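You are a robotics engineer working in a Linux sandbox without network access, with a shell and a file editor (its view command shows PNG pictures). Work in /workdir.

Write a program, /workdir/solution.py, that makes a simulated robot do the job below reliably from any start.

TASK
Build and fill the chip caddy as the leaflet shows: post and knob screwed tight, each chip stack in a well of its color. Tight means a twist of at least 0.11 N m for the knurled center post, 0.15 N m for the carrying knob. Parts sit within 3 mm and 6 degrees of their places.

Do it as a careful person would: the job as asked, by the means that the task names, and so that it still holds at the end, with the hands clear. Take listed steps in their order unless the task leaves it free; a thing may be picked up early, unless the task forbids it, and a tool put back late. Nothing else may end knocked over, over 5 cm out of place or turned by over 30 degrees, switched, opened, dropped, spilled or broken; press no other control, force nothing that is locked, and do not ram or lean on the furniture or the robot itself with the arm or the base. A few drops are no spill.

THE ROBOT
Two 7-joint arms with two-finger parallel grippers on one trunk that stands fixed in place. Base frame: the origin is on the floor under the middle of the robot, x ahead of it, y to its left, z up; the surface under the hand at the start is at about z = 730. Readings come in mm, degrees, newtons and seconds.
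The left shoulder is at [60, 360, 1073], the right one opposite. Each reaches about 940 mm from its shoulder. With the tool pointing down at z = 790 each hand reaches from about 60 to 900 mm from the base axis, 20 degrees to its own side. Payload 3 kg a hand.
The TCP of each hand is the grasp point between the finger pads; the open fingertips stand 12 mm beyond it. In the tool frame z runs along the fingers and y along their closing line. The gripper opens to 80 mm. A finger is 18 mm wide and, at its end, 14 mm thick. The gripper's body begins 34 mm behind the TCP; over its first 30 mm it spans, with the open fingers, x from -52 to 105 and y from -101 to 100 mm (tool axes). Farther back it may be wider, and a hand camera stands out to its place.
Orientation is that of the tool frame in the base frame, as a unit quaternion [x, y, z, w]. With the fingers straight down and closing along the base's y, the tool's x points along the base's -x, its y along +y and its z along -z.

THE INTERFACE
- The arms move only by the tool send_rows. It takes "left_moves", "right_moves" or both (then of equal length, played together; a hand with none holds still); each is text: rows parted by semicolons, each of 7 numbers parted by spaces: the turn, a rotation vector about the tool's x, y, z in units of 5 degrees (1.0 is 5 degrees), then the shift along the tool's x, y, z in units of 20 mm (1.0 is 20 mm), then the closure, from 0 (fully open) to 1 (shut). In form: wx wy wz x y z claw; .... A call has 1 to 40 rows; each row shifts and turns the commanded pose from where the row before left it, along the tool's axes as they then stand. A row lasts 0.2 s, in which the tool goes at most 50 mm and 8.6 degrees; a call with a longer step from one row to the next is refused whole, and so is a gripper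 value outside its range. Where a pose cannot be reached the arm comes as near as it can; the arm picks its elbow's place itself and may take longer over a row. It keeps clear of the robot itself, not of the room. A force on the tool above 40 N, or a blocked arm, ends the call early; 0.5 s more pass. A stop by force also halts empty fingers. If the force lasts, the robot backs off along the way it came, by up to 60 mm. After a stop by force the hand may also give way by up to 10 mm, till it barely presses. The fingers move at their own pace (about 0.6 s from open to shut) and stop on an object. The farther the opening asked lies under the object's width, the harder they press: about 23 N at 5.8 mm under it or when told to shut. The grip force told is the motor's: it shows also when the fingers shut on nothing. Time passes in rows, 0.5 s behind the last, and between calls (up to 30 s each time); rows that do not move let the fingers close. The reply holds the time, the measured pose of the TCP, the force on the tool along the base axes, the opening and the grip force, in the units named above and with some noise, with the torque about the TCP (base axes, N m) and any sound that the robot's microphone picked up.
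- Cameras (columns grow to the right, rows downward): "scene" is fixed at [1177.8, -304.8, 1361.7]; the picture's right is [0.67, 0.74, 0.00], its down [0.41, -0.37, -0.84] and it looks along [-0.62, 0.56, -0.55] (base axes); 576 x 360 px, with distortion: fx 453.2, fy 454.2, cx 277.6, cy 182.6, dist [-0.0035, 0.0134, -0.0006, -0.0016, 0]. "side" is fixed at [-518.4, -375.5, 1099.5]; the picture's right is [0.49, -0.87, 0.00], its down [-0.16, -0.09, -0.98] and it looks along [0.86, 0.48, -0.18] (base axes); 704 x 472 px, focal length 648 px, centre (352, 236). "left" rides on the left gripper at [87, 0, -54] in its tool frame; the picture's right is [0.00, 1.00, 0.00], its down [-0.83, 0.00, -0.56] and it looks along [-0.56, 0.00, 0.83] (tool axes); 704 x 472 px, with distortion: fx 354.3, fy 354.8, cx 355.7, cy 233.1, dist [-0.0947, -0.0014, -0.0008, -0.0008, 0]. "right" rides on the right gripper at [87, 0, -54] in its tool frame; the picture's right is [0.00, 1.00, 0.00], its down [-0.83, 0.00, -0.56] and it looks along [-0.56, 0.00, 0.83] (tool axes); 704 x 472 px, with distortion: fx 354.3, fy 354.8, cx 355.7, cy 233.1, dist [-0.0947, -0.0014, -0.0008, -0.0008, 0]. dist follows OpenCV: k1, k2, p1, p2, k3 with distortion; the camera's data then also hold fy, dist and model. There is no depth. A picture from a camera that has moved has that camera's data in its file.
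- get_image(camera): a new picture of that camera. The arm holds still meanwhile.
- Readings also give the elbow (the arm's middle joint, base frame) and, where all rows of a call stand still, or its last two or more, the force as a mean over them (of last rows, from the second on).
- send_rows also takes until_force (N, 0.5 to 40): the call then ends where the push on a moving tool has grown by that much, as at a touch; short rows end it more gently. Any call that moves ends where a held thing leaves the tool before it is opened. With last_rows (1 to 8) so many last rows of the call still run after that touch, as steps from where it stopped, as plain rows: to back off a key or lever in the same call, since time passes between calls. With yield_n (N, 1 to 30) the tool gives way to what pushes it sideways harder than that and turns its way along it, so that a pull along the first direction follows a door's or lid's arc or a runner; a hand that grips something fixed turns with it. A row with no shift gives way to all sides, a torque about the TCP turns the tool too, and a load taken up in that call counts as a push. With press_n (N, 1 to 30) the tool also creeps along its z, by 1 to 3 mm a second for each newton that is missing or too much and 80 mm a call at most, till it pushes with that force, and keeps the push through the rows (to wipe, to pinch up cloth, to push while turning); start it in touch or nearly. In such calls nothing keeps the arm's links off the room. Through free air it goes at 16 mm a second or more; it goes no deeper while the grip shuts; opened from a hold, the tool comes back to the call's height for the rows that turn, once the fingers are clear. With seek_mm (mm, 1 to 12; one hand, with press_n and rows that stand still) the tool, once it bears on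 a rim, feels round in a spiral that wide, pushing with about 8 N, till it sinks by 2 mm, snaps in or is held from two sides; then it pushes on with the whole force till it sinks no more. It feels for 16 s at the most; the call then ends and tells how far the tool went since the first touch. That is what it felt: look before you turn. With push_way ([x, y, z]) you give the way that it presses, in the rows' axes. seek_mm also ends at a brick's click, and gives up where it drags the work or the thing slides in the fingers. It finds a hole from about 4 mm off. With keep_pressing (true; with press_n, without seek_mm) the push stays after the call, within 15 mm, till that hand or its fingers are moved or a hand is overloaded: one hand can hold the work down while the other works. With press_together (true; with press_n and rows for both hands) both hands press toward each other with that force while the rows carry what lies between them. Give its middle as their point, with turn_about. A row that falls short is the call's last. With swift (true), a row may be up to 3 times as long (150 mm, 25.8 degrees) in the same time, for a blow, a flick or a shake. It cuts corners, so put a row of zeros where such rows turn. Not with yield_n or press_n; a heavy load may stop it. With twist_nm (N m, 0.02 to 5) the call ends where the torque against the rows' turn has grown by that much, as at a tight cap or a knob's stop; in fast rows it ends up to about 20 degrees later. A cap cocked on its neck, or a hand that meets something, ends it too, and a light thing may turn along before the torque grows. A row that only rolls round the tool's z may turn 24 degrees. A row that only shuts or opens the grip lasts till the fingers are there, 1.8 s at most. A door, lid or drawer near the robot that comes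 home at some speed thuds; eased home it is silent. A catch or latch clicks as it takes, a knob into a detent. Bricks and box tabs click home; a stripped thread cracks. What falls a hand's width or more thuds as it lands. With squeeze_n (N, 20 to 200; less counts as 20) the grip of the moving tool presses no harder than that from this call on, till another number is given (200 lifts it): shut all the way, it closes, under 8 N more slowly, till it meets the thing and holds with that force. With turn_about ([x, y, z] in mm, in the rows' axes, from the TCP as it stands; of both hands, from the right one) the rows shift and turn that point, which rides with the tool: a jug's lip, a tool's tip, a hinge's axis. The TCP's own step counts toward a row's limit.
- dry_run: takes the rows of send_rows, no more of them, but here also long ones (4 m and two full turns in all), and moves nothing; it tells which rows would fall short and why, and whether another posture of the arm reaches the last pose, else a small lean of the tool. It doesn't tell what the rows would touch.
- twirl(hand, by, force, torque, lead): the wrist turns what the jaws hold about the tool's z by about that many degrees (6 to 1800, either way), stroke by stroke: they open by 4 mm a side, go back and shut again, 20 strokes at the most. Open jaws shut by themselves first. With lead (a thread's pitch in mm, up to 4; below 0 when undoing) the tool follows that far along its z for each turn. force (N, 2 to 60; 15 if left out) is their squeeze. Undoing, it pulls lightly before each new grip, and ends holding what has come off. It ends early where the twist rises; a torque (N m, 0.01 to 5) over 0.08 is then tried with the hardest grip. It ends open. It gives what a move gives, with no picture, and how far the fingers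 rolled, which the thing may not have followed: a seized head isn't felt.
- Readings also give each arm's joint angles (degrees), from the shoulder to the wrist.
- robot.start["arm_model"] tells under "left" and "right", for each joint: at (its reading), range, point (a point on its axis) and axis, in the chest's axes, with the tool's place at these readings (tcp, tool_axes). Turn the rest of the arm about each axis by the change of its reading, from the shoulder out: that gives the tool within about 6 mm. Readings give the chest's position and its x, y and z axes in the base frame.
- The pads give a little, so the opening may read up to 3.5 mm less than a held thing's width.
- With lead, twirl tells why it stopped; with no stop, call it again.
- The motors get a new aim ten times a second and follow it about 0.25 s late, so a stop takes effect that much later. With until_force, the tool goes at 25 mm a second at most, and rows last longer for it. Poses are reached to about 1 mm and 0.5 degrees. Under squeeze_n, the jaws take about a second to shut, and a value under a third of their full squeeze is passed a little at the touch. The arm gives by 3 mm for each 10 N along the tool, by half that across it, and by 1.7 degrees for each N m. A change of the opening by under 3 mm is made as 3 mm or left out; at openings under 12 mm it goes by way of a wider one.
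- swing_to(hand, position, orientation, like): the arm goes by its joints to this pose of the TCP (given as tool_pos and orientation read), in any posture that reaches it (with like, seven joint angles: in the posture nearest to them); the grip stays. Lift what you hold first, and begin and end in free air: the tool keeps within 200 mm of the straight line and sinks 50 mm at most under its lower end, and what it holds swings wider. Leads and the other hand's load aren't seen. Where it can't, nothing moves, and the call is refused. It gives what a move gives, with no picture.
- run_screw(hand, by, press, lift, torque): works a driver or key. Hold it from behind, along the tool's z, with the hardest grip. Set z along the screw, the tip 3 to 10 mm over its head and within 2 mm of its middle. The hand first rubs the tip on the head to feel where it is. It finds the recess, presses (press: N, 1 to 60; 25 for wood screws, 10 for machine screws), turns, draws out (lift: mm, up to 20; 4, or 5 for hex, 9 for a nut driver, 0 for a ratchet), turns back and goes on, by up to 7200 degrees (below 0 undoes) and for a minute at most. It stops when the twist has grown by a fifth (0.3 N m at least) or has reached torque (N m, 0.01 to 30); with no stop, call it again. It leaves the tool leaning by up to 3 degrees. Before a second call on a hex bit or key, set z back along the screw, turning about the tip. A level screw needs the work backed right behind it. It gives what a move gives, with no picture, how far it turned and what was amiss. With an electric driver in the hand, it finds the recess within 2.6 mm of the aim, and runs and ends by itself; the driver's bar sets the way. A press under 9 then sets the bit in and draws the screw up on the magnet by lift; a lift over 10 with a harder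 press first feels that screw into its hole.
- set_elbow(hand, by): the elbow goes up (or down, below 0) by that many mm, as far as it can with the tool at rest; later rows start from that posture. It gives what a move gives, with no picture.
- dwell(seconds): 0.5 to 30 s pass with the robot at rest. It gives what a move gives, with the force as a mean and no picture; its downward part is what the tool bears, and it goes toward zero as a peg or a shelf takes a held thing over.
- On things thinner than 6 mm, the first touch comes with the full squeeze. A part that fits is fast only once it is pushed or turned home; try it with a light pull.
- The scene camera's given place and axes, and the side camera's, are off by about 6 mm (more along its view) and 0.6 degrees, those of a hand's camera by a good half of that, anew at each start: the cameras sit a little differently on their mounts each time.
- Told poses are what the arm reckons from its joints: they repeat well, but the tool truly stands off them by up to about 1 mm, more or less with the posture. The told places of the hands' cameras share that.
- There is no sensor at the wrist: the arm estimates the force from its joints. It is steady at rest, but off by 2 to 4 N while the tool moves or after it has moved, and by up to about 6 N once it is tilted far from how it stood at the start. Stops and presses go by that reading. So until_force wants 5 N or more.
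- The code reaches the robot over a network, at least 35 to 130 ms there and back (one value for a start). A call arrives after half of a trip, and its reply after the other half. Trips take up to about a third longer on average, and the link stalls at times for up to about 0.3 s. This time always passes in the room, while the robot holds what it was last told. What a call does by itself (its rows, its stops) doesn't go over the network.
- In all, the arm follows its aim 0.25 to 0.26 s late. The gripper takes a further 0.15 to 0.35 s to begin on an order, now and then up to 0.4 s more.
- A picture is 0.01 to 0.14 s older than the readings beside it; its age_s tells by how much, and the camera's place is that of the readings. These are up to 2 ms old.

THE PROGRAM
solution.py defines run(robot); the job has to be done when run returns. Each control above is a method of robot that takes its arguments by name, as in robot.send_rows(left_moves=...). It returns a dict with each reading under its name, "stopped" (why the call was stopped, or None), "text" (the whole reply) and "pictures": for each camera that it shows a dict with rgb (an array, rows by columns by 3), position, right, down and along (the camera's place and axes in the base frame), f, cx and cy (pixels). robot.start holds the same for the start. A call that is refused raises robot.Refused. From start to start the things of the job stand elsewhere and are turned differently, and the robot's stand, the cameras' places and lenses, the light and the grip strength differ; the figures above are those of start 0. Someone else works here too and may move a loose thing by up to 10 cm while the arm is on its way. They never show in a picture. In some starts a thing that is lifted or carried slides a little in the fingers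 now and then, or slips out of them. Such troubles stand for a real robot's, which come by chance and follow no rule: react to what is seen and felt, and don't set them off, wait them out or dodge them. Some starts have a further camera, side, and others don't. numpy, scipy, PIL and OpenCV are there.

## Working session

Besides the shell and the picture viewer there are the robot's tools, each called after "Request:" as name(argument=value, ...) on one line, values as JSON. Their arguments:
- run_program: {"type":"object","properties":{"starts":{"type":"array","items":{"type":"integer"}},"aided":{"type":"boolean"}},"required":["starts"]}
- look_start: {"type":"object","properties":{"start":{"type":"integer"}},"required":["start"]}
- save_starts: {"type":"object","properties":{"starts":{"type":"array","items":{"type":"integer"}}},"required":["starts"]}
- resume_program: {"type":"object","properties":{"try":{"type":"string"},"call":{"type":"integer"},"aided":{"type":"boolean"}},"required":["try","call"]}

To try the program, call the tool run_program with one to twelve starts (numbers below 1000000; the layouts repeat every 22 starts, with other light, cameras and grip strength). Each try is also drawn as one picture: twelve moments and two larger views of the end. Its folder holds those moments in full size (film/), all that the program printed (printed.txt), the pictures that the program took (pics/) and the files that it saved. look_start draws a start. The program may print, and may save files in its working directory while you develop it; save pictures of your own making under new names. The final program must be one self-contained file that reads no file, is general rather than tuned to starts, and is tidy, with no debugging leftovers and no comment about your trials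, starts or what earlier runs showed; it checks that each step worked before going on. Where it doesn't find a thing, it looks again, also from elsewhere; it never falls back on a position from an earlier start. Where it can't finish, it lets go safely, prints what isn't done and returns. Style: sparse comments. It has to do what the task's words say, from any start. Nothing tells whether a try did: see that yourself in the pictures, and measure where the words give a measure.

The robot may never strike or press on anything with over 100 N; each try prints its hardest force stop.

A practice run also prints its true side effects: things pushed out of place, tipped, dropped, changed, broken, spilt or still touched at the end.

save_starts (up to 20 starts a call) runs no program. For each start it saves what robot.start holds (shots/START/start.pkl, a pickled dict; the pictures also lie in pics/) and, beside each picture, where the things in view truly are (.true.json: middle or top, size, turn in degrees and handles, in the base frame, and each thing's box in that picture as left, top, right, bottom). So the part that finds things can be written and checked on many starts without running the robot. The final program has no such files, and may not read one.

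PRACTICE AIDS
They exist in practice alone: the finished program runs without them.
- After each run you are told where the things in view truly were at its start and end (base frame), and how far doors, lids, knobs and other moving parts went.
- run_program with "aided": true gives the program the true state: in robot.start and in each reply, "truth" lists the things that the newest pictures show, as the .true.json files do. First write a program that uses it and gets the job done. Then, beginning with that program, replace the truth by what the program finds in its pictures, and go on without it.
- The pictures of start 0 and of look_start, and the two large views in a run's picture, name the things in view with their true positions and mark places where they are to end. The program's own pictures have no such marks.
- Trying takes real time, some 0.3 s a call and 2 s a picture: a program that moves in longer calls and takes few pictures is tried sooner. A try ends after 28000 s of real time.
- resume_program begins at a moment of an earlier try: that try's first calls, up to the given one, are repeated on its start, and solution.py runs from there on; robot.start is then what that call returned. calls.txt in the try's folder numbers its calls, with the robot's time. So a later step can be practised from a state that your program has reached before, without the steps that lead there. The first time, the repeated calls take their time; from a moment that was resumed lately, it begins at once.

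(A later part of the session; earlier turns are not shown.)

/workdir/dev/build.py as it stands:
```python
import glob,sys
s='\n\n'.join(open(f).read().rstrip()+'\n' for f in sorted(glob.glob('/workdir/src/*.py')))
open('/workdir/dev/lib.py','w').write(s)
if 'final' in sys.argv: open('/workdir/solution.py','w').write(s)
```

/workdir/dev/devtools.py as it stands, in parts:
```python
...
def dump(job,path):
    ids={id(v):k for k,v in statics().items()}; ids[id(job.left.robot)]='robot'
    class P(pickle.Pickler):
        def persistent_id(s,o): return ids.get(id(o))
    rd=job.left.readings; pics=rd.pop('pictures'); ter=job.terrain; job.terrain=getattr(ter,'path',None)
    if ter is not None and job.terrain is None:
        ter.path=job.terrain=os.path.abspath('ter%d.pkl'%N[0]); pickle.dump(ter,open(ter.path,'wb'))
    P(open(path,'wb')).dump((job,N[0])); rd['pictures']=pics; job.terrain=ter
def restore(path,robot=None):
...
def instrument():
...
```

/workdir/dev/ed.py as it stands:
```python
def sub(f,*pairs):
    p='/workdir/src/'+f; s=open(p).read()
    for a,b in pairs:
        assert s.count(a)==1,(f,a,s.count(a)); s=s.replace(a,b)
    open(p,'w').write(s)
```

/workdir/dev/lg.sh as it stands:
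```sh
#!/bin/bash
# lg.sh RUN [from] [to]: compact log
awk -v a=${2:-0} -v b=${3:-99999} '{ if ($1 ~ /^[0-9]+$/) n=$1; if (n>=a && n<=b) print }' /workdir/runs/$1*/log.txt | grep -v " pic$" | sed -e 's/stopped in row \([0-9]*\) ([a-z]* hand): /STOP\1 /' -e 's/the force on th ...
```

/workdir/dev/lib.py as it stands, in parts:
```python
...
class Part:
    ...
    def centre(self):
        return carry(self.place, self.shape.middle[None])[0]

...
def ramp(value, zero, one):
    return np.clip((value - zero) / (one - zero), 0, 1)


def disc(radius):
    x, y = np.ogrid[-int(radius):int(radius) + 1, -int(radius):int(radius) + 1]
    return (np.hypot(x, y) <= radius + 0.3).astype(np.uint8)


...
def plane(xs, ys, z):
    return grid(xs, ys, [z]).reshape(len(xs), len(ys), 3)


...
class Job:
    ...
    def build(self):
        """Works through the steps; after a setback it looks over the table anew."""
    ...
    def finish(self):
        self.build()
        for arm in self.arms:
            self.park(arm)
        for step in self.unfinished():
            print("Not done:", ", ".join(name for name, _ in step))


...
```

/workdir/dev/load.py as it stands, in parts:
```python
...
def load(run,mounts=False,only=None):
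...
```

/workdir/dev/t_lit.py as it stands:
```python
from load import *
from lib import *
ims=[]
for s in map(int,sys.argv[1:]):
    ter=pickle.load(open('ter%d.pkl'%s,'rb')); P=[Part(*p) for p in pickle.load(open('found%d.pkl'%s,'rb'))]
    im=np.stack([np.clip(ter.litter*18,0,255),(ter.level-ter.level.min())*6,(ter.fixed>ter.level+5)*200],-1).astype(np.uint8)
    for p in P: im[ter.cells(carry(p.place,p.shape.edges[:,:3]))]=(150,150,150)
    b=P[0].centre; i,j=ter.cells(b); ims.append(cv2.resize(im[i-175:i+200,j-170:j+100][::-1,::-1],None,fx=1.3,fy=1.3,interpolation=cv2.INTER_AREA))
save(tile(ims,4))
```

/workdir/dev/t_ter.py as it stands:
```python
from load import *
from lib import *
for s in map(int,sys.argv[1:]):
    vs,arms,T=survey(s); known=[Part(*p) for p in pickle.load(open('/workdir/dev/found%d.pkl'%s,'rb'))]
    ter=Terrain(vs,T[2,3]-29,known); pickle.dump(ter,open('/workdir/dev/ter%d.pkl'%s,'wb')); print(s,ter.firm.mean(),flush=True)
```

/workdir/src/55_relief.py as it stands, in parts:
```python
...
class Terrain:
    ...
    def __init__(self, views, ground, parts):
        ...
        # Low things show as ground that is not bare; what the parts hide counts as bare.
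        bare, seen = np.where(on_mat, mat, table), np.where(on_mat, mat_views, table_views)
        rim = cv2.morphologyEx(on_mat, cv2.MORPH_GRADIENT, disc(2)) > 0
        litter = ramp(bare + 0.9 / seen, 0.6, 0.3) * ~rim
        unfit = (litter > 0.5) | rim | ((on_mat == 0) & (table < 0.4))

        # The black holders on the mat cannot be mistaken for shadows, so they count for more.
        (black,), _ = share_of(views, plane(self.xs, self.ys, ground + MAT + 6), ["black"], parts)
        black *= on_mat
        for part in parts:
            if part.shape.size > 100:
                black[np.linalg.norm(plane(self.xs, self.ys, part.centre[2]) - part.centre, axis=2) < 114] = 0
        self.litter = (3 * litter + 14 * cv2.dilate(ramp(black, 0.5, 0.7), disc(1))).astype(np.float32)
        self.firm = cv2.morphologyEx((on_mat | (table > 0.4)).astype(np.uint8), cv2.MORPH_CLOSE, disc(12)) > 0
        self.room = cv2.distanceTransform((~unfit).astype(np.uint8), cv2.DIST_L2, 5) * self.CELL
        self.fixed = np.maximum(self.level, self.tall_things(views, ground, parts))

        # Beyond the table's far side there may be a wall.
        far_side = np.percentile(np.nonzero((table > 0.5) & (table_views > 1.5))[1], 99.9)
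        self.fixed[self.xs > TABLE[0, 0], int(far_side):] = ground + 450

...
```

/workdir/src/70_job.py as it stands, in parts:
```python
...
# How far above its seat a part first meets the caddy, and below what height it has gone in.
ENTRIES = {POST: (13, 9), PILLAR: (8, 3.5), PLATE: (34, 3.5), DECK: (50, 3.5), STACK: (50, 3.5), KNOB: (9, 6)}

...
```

View /workdir/v/m.png

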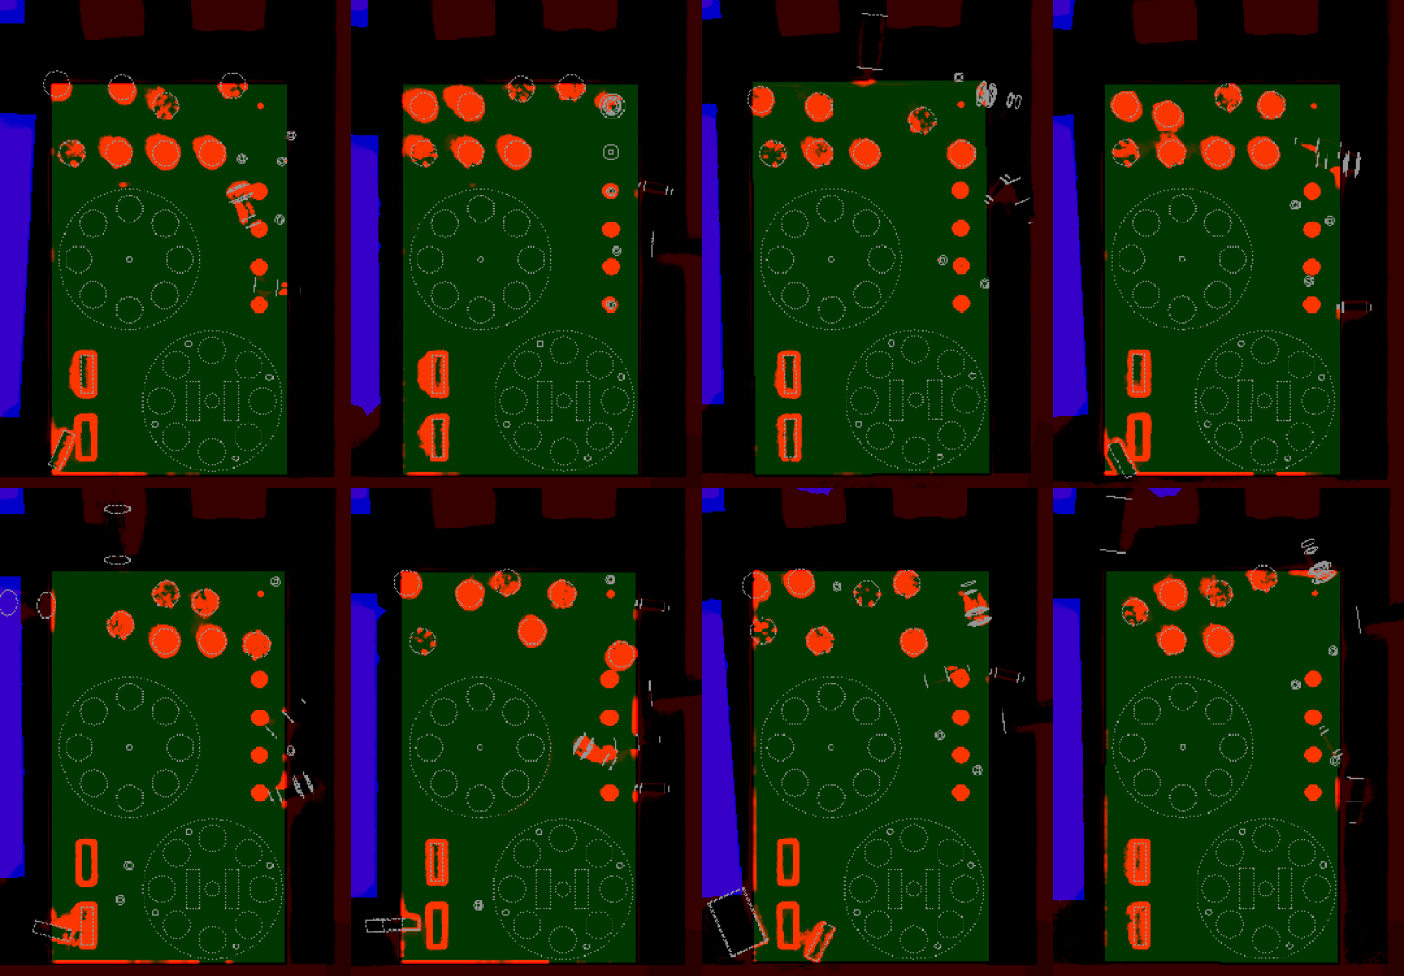

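```bash
cd /workdir/dev; python3 - <<'E'
from ed import sub
sub('55_relief.py',
('''        black *= on_mat
        for part in parts:
            if part.shape.size > 100:
                black[np.linalg.norm(plane(self.xs, self.ys, part.centre[2]) - part.centre, axis=2) < 114] = 0
        self.litter = (3 * litter + 14 * cv2.dilate(ramp(black, 0.5, 0.7), disc(1))).astype(np.float32)
''','''        holders = cv2.morphologyEx(litter * on_mat * ramp(black, 0.5, 0.7), cv2.MORPH_OPEN, disc(1))
        self.litter = (3 * litter + 12 * holders).astype(np.float32)
'''))
E
python3 build.py; export OMP_NUM_THREADS=1 OPENBLAS_NUM_THREADS=1; (python3 t_ter.py $(seq 22 32) > /tmp/a.txt 2>&1 & python3 t_ter.py $(seq 33 43) > /tmp/b.txt 2>&1; wait); python3 t_lit.py 22 24 26 30 36 40 41 43; python3 - <<'E'
import cv2; im=cv2.imread('/workdir/v/m.png'); cv2.imwrite('/workdir/v/m.png',cv2.resize(im,None,fx=.7,fy=.7,interpolation=cv2.INTER_AREA))
E
```

```text
(no output)
```

View /workdir/v/m.png

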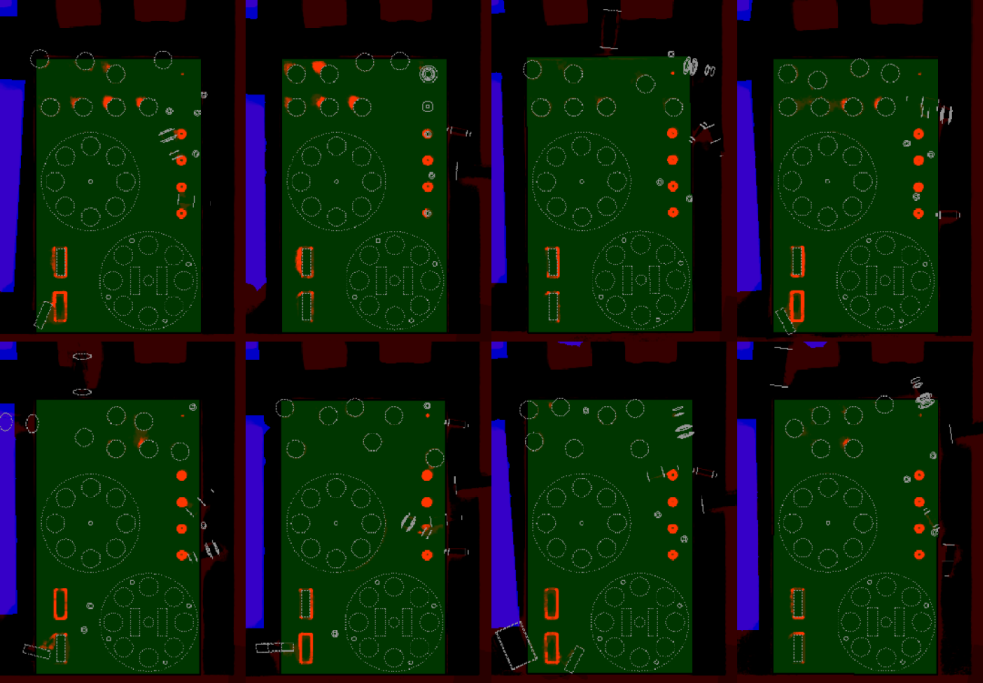

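```bash
cd /workdir; python3 - <<'E'
import sys,glob,pickle; sys.path.insert(0,'/workdir/dev'); import lib
f=pickle.load(open('/workdir/dev/ter22.pkl','rb')).litter
for p in glob.glob('/workdir/runs/*_start22/ter*.pkl'):
    t=pickle.load(open(p,'rb')); t.litter=f; pickle.dump(t,open(p,'wb'))
E
cat > dev/res.sh <<'E'
#!/bin/bash
# res.sh RUN CK [maxset] [stopexpr]: solution.py resumes from that checkpoint (or runs the whole job from a fresh start)
d=$(ls -d /workdir/runs/$1*)
cat > /workdir/solution.py <<F
import sys; sys.path.insert(0,'/workdir/dev')
import lib, devtools as D
from lib import *
def run(robot):
    D.instrument()
    if robot.start['time']>0:
        D.STOP=lambda s,step: ${4:-False}
        job=D.restore('$d/ck$2.pkl',robot); D.MAXSET[0]=job.setbacks+${3:-1}
    else: job=Job(robot); D.MAXSET[0]=4
    try: job.finish()
    except D.Stop: print('stopped')
F
cd /workdir; python3 dev/build.py
E
dev/res.sh 026 625 1
```

```text
(no output)
```

Request:
resume_program(try="026_start22", call=625)

```text
start 22: the program ran to its end; ended at 1283 s after 264 calls; force stops 0; side effects: none; picture: runs/027_start22/film.png
truly, at the start (base frame, mm): caddy base middle [588.0, 255.0, 755.0], turned 0.0 degrees; brass pillar middle [779.0, 6.0, 755.0], turned 14.0 degrees; brass pillar middle [650.0, 22.0, 764.0], turned 4.0 degrees; brass pillar middle [740.0, 20.0, 764.0], turned -178.0 degrees; brass pillar middle [743.0, 82.0, 764.0], turned 49.0 degrees; guide plate middle [370.0, 127.0, 751.0], turned 0.0 degrees; white chip stack middle [852.0, 267.0, 780.0], turned -54.0 degrees; red chip stack middle [751.0, 343.0, 780.0], turned 47.0 degrees; green chip stack middle [855.0, 96.0, 780.0], turned 84.0 degrees; blue chip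 stack middle [751.0, 199.0, 780.0], turned 141.0 degrees; white chip stack middle [751.0, 127.0, 780.0], turned -172.0 degrees; red chip stack middle [824.0, 199.0, 780.0], turned -125.0 degrees; green chip stack middle [751.0, 271.0, 780.0], turned -78.0 degrees; blue chip stack middle [857.0, 367.0, 780.0], turned -3.0 degrees; purple card deck middle [295.0, 358.0, 783.0], turned 157.0 degrees; purple card deck middle [411.0, 320.0, 783.0], turned 0.0 degrees
truly, at the end (base frame, mm): caddy base middle [586.0, 254.0, 755.0], turned 13.0 degrees; brass pillar middle [508.0, 200.0, 778.0], turned -150.0 degrees; brass pillar middle [663.0, 309.0, 778.0], turned -155.0 degrees; brass pillar middle [640.0, 176.0, 778.0], turned -126.0 degrees; brass pillar middle [532.0, 332.0, 778.0], turned -133.0 degrees; guide plate middle [586.0, 254.0, 808.0], turned -167.0 degrees; white chip stack middle [662.0, 270.0, 792.0], turned 35.0 degrees; red chip stack middle [544.0, 189.0, 792.0], turned 15.0 degrees; green chip stack middle [569.0, 329.0, 792.0], turned 46.0 degrees; blue chip stack middle [652.0, 212.0, 792.0], turned 170.0 degrees; white chip stack middle [510.0, 237.0, 792.0], turned 85.0 degrees; red chip stack middle [628.0, 320.0, 792.0], turned -35.0 degrees; green chip stack middle [603.0, 177.0, 792.0], turned -76.0 degrees; blue chip stack middle [520.0, 297.0, 792.0], turned -132.0 degrees; purple card deck middle [591.0, 227.0, 796.0], turned -167.0 degrees; purple card deck middle [579.0, 283.0, 795.0], turned 13.0 degrees
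Setback: the knob slipped out of the hand.
Setback: the knob was not found.
stopped
```

```bash
cd /workdir; W=200 dev/lg.sh 027 | grep -v "^ [0-9]* . \(swing\)" | cut -c1-150 | awk 'length($0)>0' | sed -n '1,400p' | grep -v " n1 t\| n[0-9]* t" | head -70
```

```text
CHECKPOINT 625 clock 455
TAKE knob [669.1 78.4 756.7] tilt82 left cost13.8 lean64 h54 tilts 20/64 -> seat [586.6 254.2 852.1]
 there knob True q0.79 col0.66 c=[669. 77.5 756.1] tilt80.3 moved=[-0.1 -0.9 -0.6] 2.0deg err=
 630 l n20 U t994 p=[689. 85.1 767.6] F=[1.9, -0.8, -0.2] w=47.0/0.1 (5s)
 load knob True q0.86 col0.38 c=[668.1 76.7 790. ] tilt80.9 moved=[-0.3 -0.1 -1.3] 1.6deg err=
 load knob True q0.83 col0.44 c=[586.8 255.6 881.3] tilt1.4 moved=[-0.1 1.2 1. ] 0.8deg err=
 caddy plate True q0.70 col0.65 c=[587. 254.9 808.4] tilt0.1 moved=[-0.2 0.2 0.1] 0.2deg err=[-217. -127.9 -57.4]
 640 l n10 U t1009 p=[582.5 262.2 884.7] F=[0.2, -0.1, -0.3] w=36.7/20.8 STOP4 touch (4s)
 641 l n10 U t1010 p=[582.3 262.6 882.5] F=[0.0, -0.4, 2.3] w=36.7/20.8 STOP4 touch (4s)
 642 l n8 U t1011 p=[582.5 262.6 882.6] F=[0.8, -0.2, 1.9] w=36.7/20.5 STOP3 touch (5s)
 644 l n10 U t1014 p=[582.7 262.4 882.8] F=[0.1, -0.9, -0.3] w=36.7/21.6 STOP4 touch (5s)
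 645 l n8 U t1015 p=[582.6 262.4 882.7] F=[0.4, 1.5, 1.4] w=36.7/21.2 STOP3 touch (5s)
 647 l n10 U t1017 p=[582.3 262.5 882.9] F=[0.6, 0.0, 0.8] w=36.7/21.2 STOP4 touch (5s)
 648 l n9 U t1018 p=[582.4 262.6 882.9] F=[1.8, -0.7, 0.2] w=36.7/21.0 STOP3 touch (4s)
 650 l n10 U t1020 p=[582.1 262.9 882.8] F=[1.3, -0.7, 1.0] w=36.7/21.0 STOP4 touch (7s)
 651 l n8 U t1022 p=[582.1 262.8 882.8] F=[1.6, 0.1, -0.5] w=36.7/20.6 STOP3 touch (5s)
 653 l n9 U t1024 p=[581.7 262.5 882.9] F=[0.8, 0.6, 1.8] w=36.7/21.1 STOP4 touch (6s)
 654 l n9 U t1025 p=[581.6 262.6 882.9] F=[2.5, 2.0, 0.4] w=36.7/20.6 STOP4 touch (4s)
 656 l n10 U t1027 p=[582.2 262.3 882.8] F=[3.4, -0.5, 1.5] w=36.7/20.6 STOP4 touch (5s)
 657 l n8 U t1028 p=[582.1 262.2 882.8] F=[3.0, -0.6, 1.2] w=36.7/21.0 STOP3 touch (4s)
 659 l n10 U t1030 p=[582.3 262. 882.6] F=[2.6, 1.1, 2.0] w=36.7/20.9 STOP4 touch (5s)
 660 l n8 U t1032 p=[582.1 262. 882.6] F=[4.0, 3.5, 0.5] w=36.7/21.0 STOP3 touch (4s)
 663 l n9 U t1034 p=[583.1 262.5 882.7] F=[-1.7, -3.3, 2.4] w=36.7/20.7 STOP4 touch (4s)
 664 l n8 U t1036 p=[583.2 262.6 882.7] F=[-2.7, 0.8, 0.5] w=36.7/21.2 STOP3 touch (4s)
 667 l n9 U t1038 p=[583.1 263.4 882.8] F=[-1.7, -0.8, 0.4] w=36.7/21.2 STOP4 touch (5s)
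 668 l n8 U t1040 p=[583.1 263.5 882.8] F=[-1.3, -0.9, 1.5] w=36.7/21.0 STOP3 touch (4s)
 671 l n10 U t1042 p=[582.4 264. 883.2] F=[2.3, -1.3, 0.4] w=36.7/20.9 STOP4 touch (5s)
 672 l n9 U t1044 p=[582.5 263.7 883. ] F=[1.9, -0.4, 2.2] w=36.7/21.2 STOP4 touch (4s)
 675 l n10 U t1047 p=[581. 263.3 883.2] F=[4.2, 0.5, 1.7] w=36.7/21.2 STOP4 touch (4s)
 676 l n9 U t1048 p=[581.7 262.8 882.9] F=[4.0, 0.8, -1.7] w=36.7/21.3 STOP4 touch (5s)
 679 l n10 U t1051 p=[580.7 262.2 883.5] F=[5.4, 2.2, 2.3] w=36.5/21.2 STOP4 touch (5s)
 680 l n9 U t1052 p=[580.8 261.7 883.5] F=[5.0, 2.0, 1.0] w=36.5/20.9 STOP3 touch (5s)
 682 l n10 U t1054 p=[581.4 261.5 883.7] F=[2.5, 2.0, 2.5] w=36.5/20.9 STOP4 touch (4s)
 683 l n9 U t1055 p=[581.4 261.4 883.7] F=[3.7, 1.7, 2.2] w=36.5/20.4 STOP4 touch (4s)
 686 l n11 U t1058 p=[582.1 260.5 884.2] F=[-0.4, 0.0, -0.6] w=36.5/21.0 STOP4 touch (4s)
 687 l n9 U t1060 p=[581.9 260.6 884.2] F=[-0.5, 1.3, 2.1] w=36.5/20.7 STOP3 touch (5s)
 690 l n11 U t1062 p=[583.6 261.4 886.3] F=[-0.9, 1.0, -1.1] w=36.7/20.8 STOP3 touch (4s)
 691 l n11 U t1063 p=[583.4 261.4 886.1] F=[-1.0, 0.7, 0.4] w=36.7/20.5 STOP3 touch (3s)
 LOWER False off=[ 1.4 -0.7 28. ]
 load knob True q0.82 col0.44 c=[585.9 254.2 879.8] tilt1.5 moved=[ 0. 0.3 -1.2] 1.5deg err=
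 caddy plate True q0.67 col0.71 c=[586.5 255.1 808.5] tilt0.1 moved=[-0.4 0.2 0.1] 0.0deg err=[-216.5 -128.1 -57.5]
 698 l n11 U t1070 p=[581. 263.9 887.1] F=[1.3, -0.5, 0.6] w=36.7/21.1 STOP4 touch (3s)
 699 l n10 U t1071 p=[581. 263.9 886.6] F=[0.2, -0.2, -0.9] w=36.5/20.9 STOP3 touch (4s)
 701 l n12 U t1074 p=[582.4 263.2 883.4] F=[1.0, -2.3, 2.2] w=36.5/21.3 STOP7 touch (5s)
 702 l n8 U t1075 p=[582.5 263.2 883.4] F=[0.9, -2.4, 2.2] w=36.2/20.7 STOP3 touch (5s)
 704 l n9 U t1077 p=[581.8 264.5 883.7] F=[0.1, -0.1, 1.1] w=36.5/20.8 STOP4 touch (4s)
 705 l n8 U t1078 p=[582. 264.3 883.6] F=[0.8, 0.3, 0.2] w=36.5/20.7 STOP4 touch (5s)
 708 l n10 U t1081 p=[581.6 263.7 883.5] F=[4.5, 0.0, -0.8] w=36.2/21.1 STOP4 touch (5s)
 709 l n8 U t1082 p=[581.5 263.8 883.5] F=[3.4, 0.1, 0.4] w=36.2/20.3 STOP3 touch (5s)
 712 l n9 U t1085 p=[581.1 264. 884. ] F=[4.6, 0.3, -0.9] w=36.5/20.9 STOP5 touch (5s)
 713 l n9 U t1087 p=[580.9 263.9 883.9] F=[5.0, 0.6, -0.7] w=36.5/20.7 STOP3 touch (4s)
 716 l n10 U t1090 p=[581.1 262.9 883.5] F=[4.0, 0.3, 0.5] w=36.7/21.2 STOP5 touch (5s)
 717 l n8 U t1091 p=[581.3 262.8 883.5] F=[3.3, 0.6, 0.7] w=36.7/20.9 STOP4 touch (5s)
 719 l n9 U t1093 p=[581.3 262.6 883.7] F=[4.4, 1.3, 0.7] w=36.7/20.5 STOP4 touch (4s)
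 720 l n8 U t1094 p=[581.3 262.7 883.6] F=[2.8, 2.7, 1.1] w=36.7/21.2 STOP3 touch (4s)
 723 l n10 U t1097 p=[583.4 264.2 886.2] F=[2.6, 0.0, -0.3] w=36.7/20.8 STOP3 touch (4s)
 724 l n10 U t1098 p=[583.3 263.9 883.8] F=[-0.6, -1.3, 2.1] w=36.7/21.7 STOP3 touch (4s)
 725 l n8 U t1099 p=[583.3 264. 883.7] F=[-1.3, -0.8, 0.9] w=36.7/21.1 STOP3 touch (4s)
 727 l n10 U t1102 p=[582. 265.1 883.9] F=[-0.8, -1.4, 4.4] w=36.7/21.4 STOP4 touch (5s)
 728 l n8 U t1103 p=[582.7 264.7 883.9] F=[-0.8, -1.9, 1.7] w=36.7/20.7 STOP4 touch (4s)
 731 l n10 U t1106 p=[581.8 264.5 883.9] F=[4.1, -0.7, -0.8] w=36.5/20.9 STOP4 touch (5s)
 732 l n9 U t1107 p=[581.7 264.6 883.8] F=[2.9, 1.4, 0.8] w=36.5/20.7 STOP4 touch (5s)
 735 l n9 U t1110 p=[580.8 264.3 884.2] F=[5.6, 0.1, 1.6] w=36.7/20.9 STOP4 touch (5s)
 736 l n9 U t1111 p=[580.6 264.3 884.2] F=[7.2, 0.6, 0.1] w=36.7/21.3 STOP4 touch (5s)
 739 l n10 U t1114 p=[579.5 263.1 884.6] F=[3.3, 1.2, 0.2] w=36.7/21.3 STOP4 touch (5s)
 740 l n9 U t1115 p=[579.6 263.1 884.6] F=[3.6, 1.5, 2.8] w=36.7/20.8 STOP3 touch (4s)
 743 l n10 U t1118 p=[580.5 261.7 884.8] F=[3.4, 2.2, 1.1] w=36.7/22.0 STOP4 touch (5s)
 744 l n9 U t1120 p=[580.6 261.7 884.8] F=[3.6, 2.9, 1.1] w=36.7/20.9 STOP4 touch (4s)
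 747 l n11 U t1123 p=[581.6 262.1 884.5] F=[1.9, -0.2, 1.5] w=36.7/21.1 STOP5 touch (5s)
 748 l n9 U t1124 p=[581.4 262.2 884.3] F=[2.2, -0.8, 0.8] w=36.7/21.2 STOP3 touch (4s)
```

View /workdir/runs/027_start22/film.png

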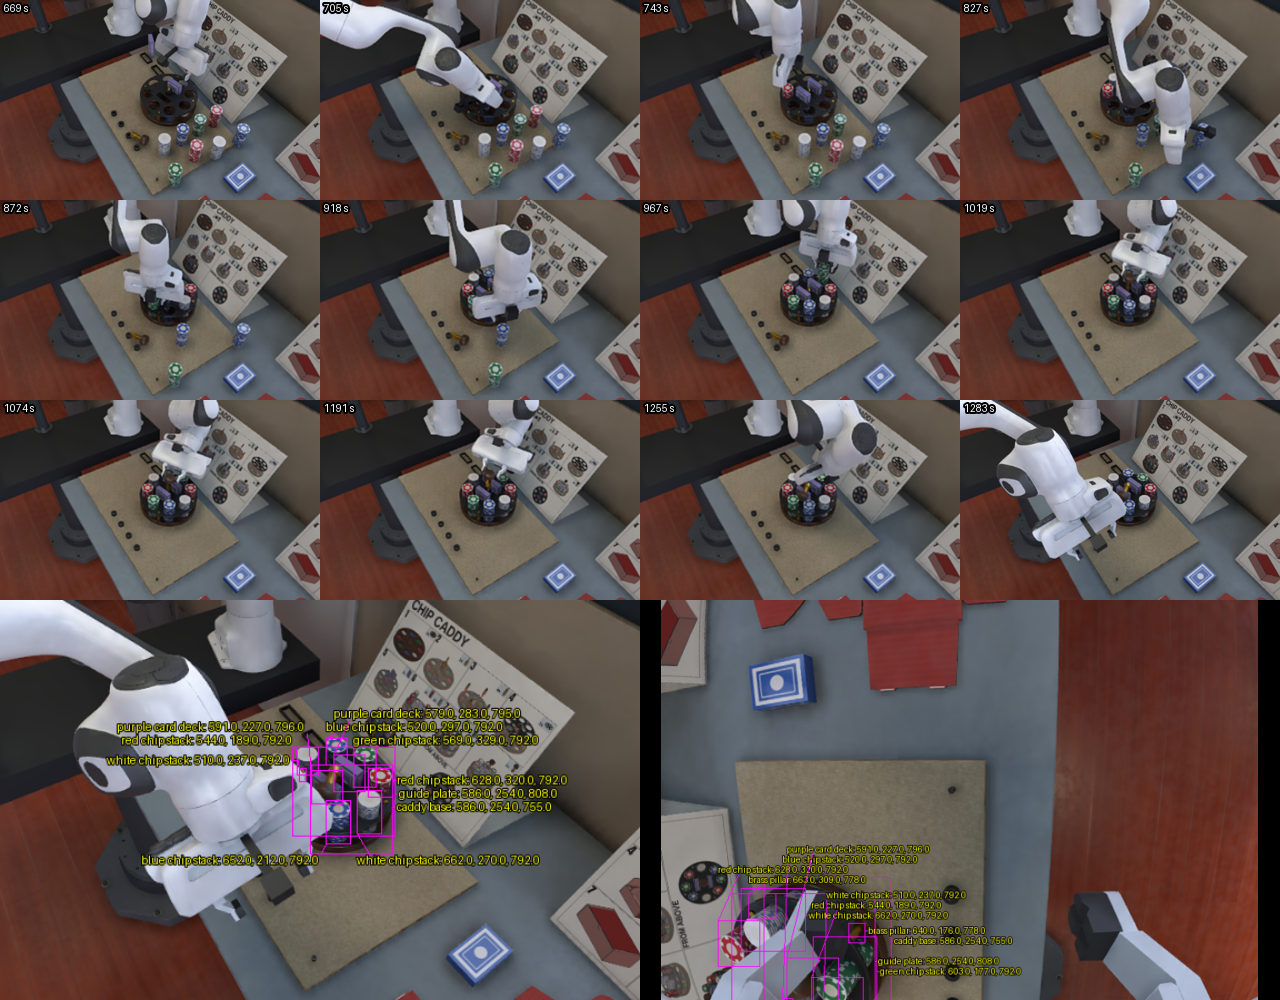

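```bash
cd /workdir/dev; python3 - <<'E'
from ed import sub
sub('70_job.py',("POST: (13, 9), PILLAR: (8, 3.5),","POST: (13, 9.5), PILLAR: (7, 3.2),"),("KNOB: (9, 6)}","KNOB: (10.5, 8)}"))
E
cd ..; dev/res.sh 026 625 0
```

```text
(no output)
```

Request:
resume_program(try="026_start22", call=625)

```text
start 22: the program ran to its end; ended at 1180 s after 113 calls; force stops 0; side effects: none; picture: runs/028_start22/film.png
truly, at the start (base frame, mm): caddy base middle [588.0, 255.0, 755.0], turned 0.0 degrees; brass pillar middle [779.0, 6.0, 755.0], turned 14.0 degrees; brass pillar middle [650.0, 22.0, 764.0], turned 4.0 degrees; brass pillar middle [740.0, 20.0, 764.0], turned -178.0 degrees; brass pillar middle [743.0, 82.0, 764.0], turned 49.0 degrees; guide plate middle [370.0, 127.0, 751.0], turned 0.0 degrees; white chip stack middle [852.0, 267.0, 780.0], turned -54.0 degrees; red chip stack middle [751.0, 343.0, 780.0], turned 47.0 degrees; green chip stack middle [855.0, 96.0, 780.0], turned 84.0 degrees; blue chip stack middle [751.0, 199.0, 780.0], turned 141.0 degrees; white chip stack middle [751.0, 127.0, 780.0], turned -172.0 degrees; red chip stack middle [824.0, 199.0, 780.0], turned -125.0 degrees; green chip stack middle [751.0, 271.0, 780.0], turned -78.0 degrees; blue chip stack middle [857.0, 367.0, 780.0], turned -3.0 degrees; purple card deck middle [295.0, 358.0, 783.0], turned 157.0 degrees; purple card deck middle [411.0, 320.0, 783.0], turned 0.0 degrees
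truly, at the end (base frame, mm): caddy base middle [588.0, 255.0, 755.0], turned 12.0 degrees; brass pillar middle [510.0, 200.0, 778.0], turned -150.0 degrees; brass pillar middle [665.0, 309.0, 778.0], turned -155.0 degrees; brass pillar middle [642.0, 177.0, 778.0], turned -126.0 degrees; brass pillar middle [534.0, 333.0, 778.0], turned -133.0 degrees; guide plate middle [588.0, 254.0, 808.0], turned -168.0 degrees; white chip stack middle [664.0, 271.0, 792.0], turned 35.0 degrees; red chip stack middle [546.0, 189.0, 792.0], turned 15.0 degrees; green chip stack middle [571.0, 330.0, 792.0], turned 46.0 degrees; blue chip stack middle [653.0, 212.0, 792.0], turned 171.0 degrees; white chip stack middle [512.0, 237.0, 792.0], turned 84.0 degrees; red chip stack middle [630.0, 321.0, 792.0], turned -35.0 degrees; green chip stack middle [605.0, 178.0, 792.0], turned -76.0 degrees; blue chip stack middle [522.0, 297.0, 792.0], turned -132.0 degrees; purple card deck middle [594.0, 225.0, 795.0], turned -168.0 degrees; purple card deck middle [581.0, 284.0, 795.0], turned 12.0 degrees
The knob is tight at 0.39 N m.
```

```bash
cd /workdir; W=200 dev/lg.sh 028 630 | grep -v "^ [0-9]* . \(swing\)" | cut -c1-175 | head -90
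```

```text
 630 l n20 U t994 p=[689.7 85.5 767.9] F=[1.4, -0.1, 0.3] w=47.0/0.1 (5s)
 631 l n1 t996 p=[689.7 85.5 767.8] F=[1.5, -0.3, 0.1] w=37.0/21.1 (4s)
 632 l n4 t997 p=[689.2 85.6 802.1] F=[-0.4, -2.5, -1.9] w=37.0/21.8 (3s)
 load knob True q0.86 col0.39 c=[668.2 77.3 789. ] tilt80.4 moved=[-0.4 0.1 -1.4] 0.9deg err=
 634 l n4 t999 p=[689.2 85.5 910.8] F=[0.3, -1.1, -1.3] w=37.0/21.0 (3s)
 636 l n3 t1006 p=[582.7 261.7 904.4] F=[1.5, -0.2, 1.4] w=37.0/21.3 (2s)
 load knob True q0.84 col0.44 c=[587.1 254.4 881. ] tilt0.5 moved=[-0.1 1.2 1. ] 0.5deg err=
 caddy plate True q0.65 col0.69 c=[587. 254.8 808.3] tilt0.1 moved=[-0.1 0.1 0.1] 0.0deg err=[-217. -127.8 -57.3]
 638 l n1 t1007 p=[582. 262.7 890.6] F=[0.1, -0.1, -0.7] w=37.0/20.3 (2s)
 639 l n12 U t1008 p=[582.5 262.5 883.7] F=[2.8, -1.3, 1.5] w=36.7/21.0 STOP7 touch (5s)
 640 l n8 U t1010 p=[582.6 262.5 883.7] F=[0.2, -0.1, 2.6] w=36.7/20.9 STOP3 touch (4s)
 641 l n1 t1011 p=[581.8 263.2 885.5] F=[0.5, 0.0, -1.0] w=36.7/20.9 (4s)
 642 l n1 t1011 p=[582.8 262.5 885.9] F=[0.9, -0.2, -0.3] w=36.7/21.4 (3s)
 643 l n10 U t1013 p=[582.9 262.1 883.4] F=[0.5, -1.6, 1.1] w=36.7/21.2 STOP4 touch (6s)
 LOWER True off=[ 0.8 -0.5 8. ]
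 644 l n1 t1014 p=[582.8 261.9 883.5] F=[1.3, -1.3, -0.6] w=42.7/0.0 (3s)
 645 l n5 t1016 p=[582.8 262.4 953.2] F=[0.5, 0.4, -0.4] w=42.7/0.1 (2s)
 646 l n1 t1017 p=[582.8 262.4 953.3] F=[0.4, 0.5, -0.3] w=79.7/0.0 (1s)
 caddy plate True q0.59 col0.72 c=[587.2 254.9 808.4] tilt0.1 moved=[0.1 0. 0.1] 0.1deg err=[-217.2 -127.9 -57.4]
 seated knob True q0.84 col0.48 c=[587.2 254.7 860. ] tilt0.1 moved=[0.6 0.4 7.8] 0.1deg err=
CHECKPOINT 647 clock 71
 there knob True q0.83 col0.50 c=[587. 253.9 859.7] tilt0.6 moved=[-0.2 -0.8 -0.4] 0.5deg err=
 650 l n1 t1022 p=[587. 253.7 954.1] F=[-0.1, -1.9, -1.0] w=47.8/0.1 (2s)
 651 l n20 U t1026 p=[587.2 253.7 882.9] F=[1.7, -0.6, -0.3] w=47.8/0.1 (6s)
 652 l n1 t1027 p=[586.9 254.1 885.7] F=[0.7, -2.6, 0.3] w=47.8/0.0 (1s)
 653 l n1 t1028 p=[587.3 254. 883.7] F=[-0.7, -0.8, 0.0] w=47.8/0.1 (1s)
 654 l n4 t1029 p=[587.7 254. 884.6] F=[1.8, 1.7, 1.4] w=47.8/0.0 (2s)
 655 l n1 {'squeeze_n': 22} t1030 p=[587.7 253.6 884.5] F=[0.2, 0.6, 0.9] Tz=-0.05 w=36.7/21.3 (5s)
 656 l n16 {'press_n': 8, 'twist_nm': 0.15} t1035 p=[587.4 253.5 883.5] F=[-5.6, 1.5, 9.0] Tz=0.04 w=36.7/21.5 (20s)
 657 l n1 {'squeeze_n': 200} t1037 p=[587.3 253.6 883.5] F=[-0.8, -0.1, -0.3] Tz=0.03 w=47.8/0.1 (4s)
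 658 l n1 t1037 p=[587.2 253.6 883.5] F=[-0.9, -0.1, -0.3] w=47.8/0.1 (2s)
 659 l n1 t1038 p=[587.3 253.6 883.5] F=[-0.8, -0.1, -0.3] w=47.8/0.0 (1s)
 660 l n10 t1041 p=[587.9 253.5 884. ] F=[-0.1, -2.2, -1.4] w=47.8/0.0 (3s)
 661 l n1 {'squeeze_n': 22} t1042 p=[587.3 253.6 883.9] F=[-0.5, -1.1, 0.5] Tz=-0.06 w=37.0/20.8 (4s)
 662 l n16 {'press_n': 8, 'twist_nm': 0.15} t1044 p=[587.3 253.7 883.7] F=[-1.0, -1.4, 1.4] Tz=0.01 w=37.0/21.1 STOP5 the torque grew by the amount asked; the comm (6s)
 663 l n10 {'press_n': 10} t1047 p=[587.4 253.6 883.6] F=[-2.8, -0.1, 10.3] Tz=-0.04 w=37.0/21.2 (10s)
 664 l n1 {'squeeze_n': 200} t1048 p=[587.3 253.6 883.6] F=[0.8, -0.9, -0.2] Tz=-0.05 w=48.1/0.0 (3s)
 665 l n1 t1049 p=[587.4 253.8 882.4] F=[0.8, -1.4, -0.1] w=48.1/0.0 (1s)
 666 l n1 t1050 p=[587.4 253.8 883.9] F=[1.7, -0.4, 0.0] w=48.1/0.0 (1s)
 667 l n4 t1051 p=[587.3 253.2 883.9] F=[0.6, -0.3, -1.0] w=48.1/0.1 (2s)
 668 l n1 {'squeeze_n': 22} t1053 p=[587.5 253.2 884.3] F=[-1.9, -2.1, -0.4] Tz=-0.06 w=37.0/21.0 (6s)
 669 l n16 {'press_n': 8, 'twist_nm': 0.15} t1059 p=[588.1 254. 883.6] F=[-1.5, 1.2, 7.5] Tz=0.04 w=37.0/21.1 (25s)
 670 l n1 {'squeeze_n': 200} t1060 p=[588. 254. 883.6] F=[0.3, -0.8, -0.4] Tz=0.04 w=47.8/0.0 (4s)
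 671 l n1 t1061 p=[587.5 253. 882.5] F=[-0.6, -1.2, -0.9] w=47.8/0.1 (1s)
 672 l n1 t1062 p=[588.2 254.4 883.7] F=[-1.2, -1.5, -0.6] w=47.8/0.1 (1s)
 673 l n10 t1064 p=[588.4 255. 883.9] F=[0.0, -1.1, -0.8] w=47.8/0.0 (3s)
 674 l n1 {'squeeze_n': 22} t1066 p=[587.7 254.5 884.1] F=[-0.3, -2.3, -0.4] Tz=0.01 w=37.0/21.0 (4s)
 675 l n16 {'press_n': 8, 'twist_nm': 0.15} t1067 p=[587.9 254.5 884.1] F=[0.0, -0.7, -0.9] Tz=0.01 w=37.0/21.2 STOP3 the torque grew by the amount asked; the comm (4s)
 676 l n10 {'press_n': 10} t1070 p=[588.3 254.2 883.7] F=[-6.6, -0.1, 11.2] Tz=0.14 w=37.0/20.9 (9s)
 677 l n1 {'squeeze_n': 200} t1072 p=[588.1 254.2 883.8] F=[-2.2, -1.1, -0.7] Tz=0.11 w=47.8/0.0 (5s)
 678 l n1 t1072 p=[588.3 254. 882.5] F=[-2.1, -0.2, 0.1] w=47.8/0.1 (1s)
 679 l n1 t1073 p=[588.1 254.3 883.8] F=[-1.8, -0.1, 0.5] w=47.8/0.0 (1s)
 680 l n2 t1074 p=[588.8 254.8 884.4] F=[-0.1, -0.6, -2.1] w=47.8/0.1 (1s)
 681 l n1 {'squeeze_n': 22} t1076 p=[587.6 254.7 884.1] F=[-0.2, -1.2, -0.9] Tz=-0.14 w=36.7/21.1 (4s)
 682 l n16 {'press_n': 8, 'twist_nm': 0.15} t1077 p=[587.8 254.7 884. ] F=[-3.4, 0.9, 0.7] Tz=0.12 w=36.7/20.7 STOP2 the torque grew by the amount asked; the comm (4s)
 683 l n10 {'press_n': 10} t1079 p=[588.3 254.4 883.8] F=[-3.7, -0.9, 5.6] Tz=0.07 w=36.7/20.8 (9s)
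 684 l n1 {'squeeze_n': 200} t1080 p=[588.3 254.5 883.9] F=[-1.2, -1.8, -1.2] Tz=0.06 w=47.8/0.1 (3s)
 685 l n1 t1081 p=[588.3 254.5 883.8] F=[-1.2, -1.8, -1.1] w=47.8/0.0 (1s)
 686 l n1 t1082 p=[588.3 254.5 883.9] F=[-1.2, -1.8, -1.2] w=47.8/0.1 (1s)
 687 l n2 t1083 p=[588.3 254.9 883.8] F=[-0.9, -1.7, 1.8] w=47.8/0.0 (1s)
 688 l n1 {'squeeze_n': 22} t1085 p=[587.8 254.9 883.8] F=[-0.7, -1.9, 1.9] Tz=0.01 w=37.0/21.0 (4s)
 689 l n16 {'press_n': 8, 'twist_nm': 0.15} t1090 p=[586.9 253.2 882.9] F=[-5.6, -5.6, 8.0] Tz=0.06 w=37.0/20.3 (16s)
 690 l n1 {'squeeze_n': 200} t1091 p=[586.9 253.2 883. ] F=[1.1, -2.8, -0.7] Tz=0.05 w=47.8/0.1 (3s)
 691 l n1 t1092 p=[588.7 254.7 881.7] F=[-0.2, -1.3, 0.9] w=47.8/0.0 (1s)
 692 l n1 t1092 p=[586.5 252.8 884.2] F=[-0.3, -1.7, -0.4] w=47.8/0.0 (2s)
 693 l n1 t1093 p=[586.8 253.6 882.9] F=[-0.1, -3.1, -1.1] w=47.8/0.0 (1s)
 694 l n10 t1096 p=[586.6 252.9 882.9] F=[-1.5, -1.1, 0.0] w=47.8/0.1 (3s)
 695 l n1 {'squeeze_n': 22} t1098 p=[587.3 253.1 883. ] F=[2.0, -2.7, -0.1] Tz=0.05 w=36.7/20.8 (5s)
 696 l n16 {'press_n': 8, 'twist_nm': 0.15} t1101 p=[588.2 253.6 882. ] F=[-0.9, 0.5, 6.8] Tz=-0.02 w=36.7/20.3 (15s)
 697 l n1 {'squeeze_n': 200} t1103 p=[588.3 253.6 882. ] F=[-1.8, -0.6, -0.5] Tz=-0.01 w=47.8/0.1 (3s)
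 698 l n1 t1103 p=[586.9 253.3 880.9] F=[0.2, -1.9, 0.1] w=47.8/0.1 (1s)
 699 l n1 t1104 p=[588.2 253.8 882. ] F=[0.3, -1.7, 0.6] w=47.8/0.1 (1s)
 700 l n11 t1107 p=[587.9 253.6 882.1] F=[-0.2, 1.1, -0.5] w=47.8/0.0 (3s)
 701 l n1 {'squeeze_n': 22} t1108 p=[587.7 253.8 882.2] F=[-1.0, 0.9, -1.3] Tz=0.01 w=36.7/20.9 (4s)
 702 l n16 {'press_n': 8, 'twist_nm': 0.15} t1113 p=[587.7 253.7 881.1] F=[-3.0, -0.2, 8.3] Tz=0.03 w=36.7/21.0 (18s)
 703 l n1 {'squeeze_n': 200} t1114 p=[587.6 253.7 881.2] F=[0.5, -0.6, -0.5] Tz=0.0 w=47.8/0.0 (3s)
 704 l n1 t1115 p=[587.7 253.5 879.9] F=[-0.4, -1.0, -0.7] w=47.8/0.1 (1s)
 705 l n1 t1116 p=[587.5 253.5 881.7] F=[-0.6, -1.3, -0.9] w=47.8/0.0 (1s)
 706 l n11 t1119 p=[588. 254. 881.7] F=[-0.1, 0.1, -0.2] w=47.8/0.1 (4s)
 707 l n1 {'squeeze_n': 22} t1120 p=[587.9 253.9 881.7] F=[-0.9, -1.3, -0.3] Tz=0.01 w=37.0/21.2 (4s)
 708 l n16 {'press_n': 8, 'twist_nm': 0.15} t1125 p=[587.5 253.5 880.7] F=[-1.8, 0.0, 8.4] Tz=0.05 w=37.0/21.5 (20s)
 709 l n1 {'squeeze_n': 200} t1126 p=[587.4 253.6 880.7] F=[1.6, 0.0, -0.1] Tz=0.07 w=47.8/0.0 (5s)
 710 l n1 t1127 p=[587.4 253.6 880.7] F=[1.6, 0.0, -0.1] w=47.8/0.1 (1s)
 711 l n1 t1128 p=[587.4 253.6 880.7] F=[1.6, 0.0, -0.1] w=47.8/0.0 (1s)
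 712 l n11 t1131 p=[587.9 253.9 880.4] F=[-0.2, 0.5, 0.3] w=47.8/0.0 (3s)
 713 l n1 {'squeeze_n': 22} t1132 p=[587.9 253.9 880.4] F=[-0.1, 0.3, 0.2] Tz=0.0 w=37.0/20.9 (6s)
 714 l n16 {'press_n': 8, 'twist_nm': 0.15} t1137 p=[587.8 253.8 879.4] F=[-4.2, -2.3, 7.9] Tz=-0.05 w=37.0/20.7 (26s)
 715 l n1 {'squeeze_n': 200} t1138 p=[587.8 253.9 879.4] F=[-0.6, -2.3, -0.6] Tz=-0.06 w=47.8/0.0 (5s)
 716 l n1 t1139 p=[587.7 253.8 879.4] F=[-0.6, -2.3, -0.6] w=47.8/0.0 (1s)
 717 l n1 t1140 p=[587.7 253.8 879.4] F=[-0.6, -2.3, -0.6] w=47.8/0.1 (1s)
```

```bash
cd /workdir; W=200 dev/lg.sh 028 718 | grep -v "^ [0-9]* . \(swing\)" | cut -c1-175 | head -40; grep -h "torque grew" runs/028*/log.txt | head -1; cat > /tmp/q.py <<'E'
import sys; sys.path.insert(0,'/workdir/dev')
from load import *
from lib import *
vs,_=load('028',mounts=True); print([v.n for v in vs])
E
python3 /tmp/q.py
```

```text
 718 l n11 t1143 p=[588.2 253.8 879.3] F=[-0.7, -2.4, -0.9] w=47.8/0.2 (4s)
 719 l n1 {'squeeze_n': 22} t1144 p=[588.1 254.1 879.3] F=[-0.8, -1.8, -0.6] Tz=0.0 w=36.7/20.5 (7s)
 720 l n16 {'press_n': 8, 'twist_nm': 0.15} t1150 p=[587.9 253.5 878.2] F=[-4.2, -2.3, 9.0] Tz=-0.01 w=36.7/20.5 (30s)
 721 l n1 {'squeeze_n': 200} t1152 p=[587.8 253.6 878.2] F=[-0.3, -2.6, -0.2] Tz=0.02 w=47.8/0.0 (6s)
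 722 l n1 t1152 p=[587.8 253.7 876.9] F=[0.5, -2.9, -0.2] w=47.8/0.2 (1s)
 723 l n1 t1153 p=[587.8 253.7 879.2] F=[0.8, -1.4, 1.5] w=47.8/0.1 (1s)
 724 l n11 t1156 p=[588.4 254.5 879.4] F=[0.5, -0.6, 1.1] w=47.8/0.1 (3s)
 725 l n1 {'squeeze_n': 22} t1158 p=[588.2 254.2 879.4] F=[0.7, -0.3, 0.5] Tz=0.05 w=36.7/20.7 (6s)
 726 l n16 {'press_n': 8, 'twist_nm': 0.15} t1161 p=[588.1 253. 878.2] F=[-0.1, -2.3, 0.2] Tz=0.14 w=36.7/20.6 STOP12 the torque grew by the amount asked; the com (16s)
 727 l n10 {'press_n': 10} t1163 p=[587.8 252.6 877.8] F=[-5.1, -2.2, 10.7] Tz=0.51 w=36.7/21.2 (9s)
 728 l n1 {'squeeze_n': 200} t1165 p=[587.7 252.7 877.8] F=[1.0, -1.1, -0.7] Tz=0.12 w=47.8/0.0 (3s)
 729 l n1 t1166 p=[588.2 253.6 876.6] F=[1.5, -0.3, -2.1] w=47.8/0.1 (1s)
 730 l n5 t1167 p=[588. 252.7 946.2] F=[1.6, -0.2, -1.8] w=47.8/0.1 (2s)
 731 l n1 t1168 p=[588. 252.8 946.1] F=[1.6, 0.0, -1.7] w=79.9/0.1 (1s)
 caddy plate True q0.58 col0.84 c=[588.4 253.6 808.1] tilt0.1 moved=[ 1.2 -1.2 -0.3] 0.2deg err=[-218.4 -126.6 -57.1]
 seated knob True q0.76 col0.46 c=[588.3 254. 851.7] tilt0.2 moved=[ 0.5 1. -0.2] 0.2deg err=
 662 l send_ n16 {'press_n': 8, 'twist_nm': 0.15} t1044 p=[587.3 253.7 883.7] F=[-1.0, -1.4, 1.4] Tz=0.01 w=37.0/21.1 stopped in row 5 (left hand): the torque grew by the amount asked; the comm  (6s)
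[628, 633, 637, 647, 649, 733, 735, 737]
```

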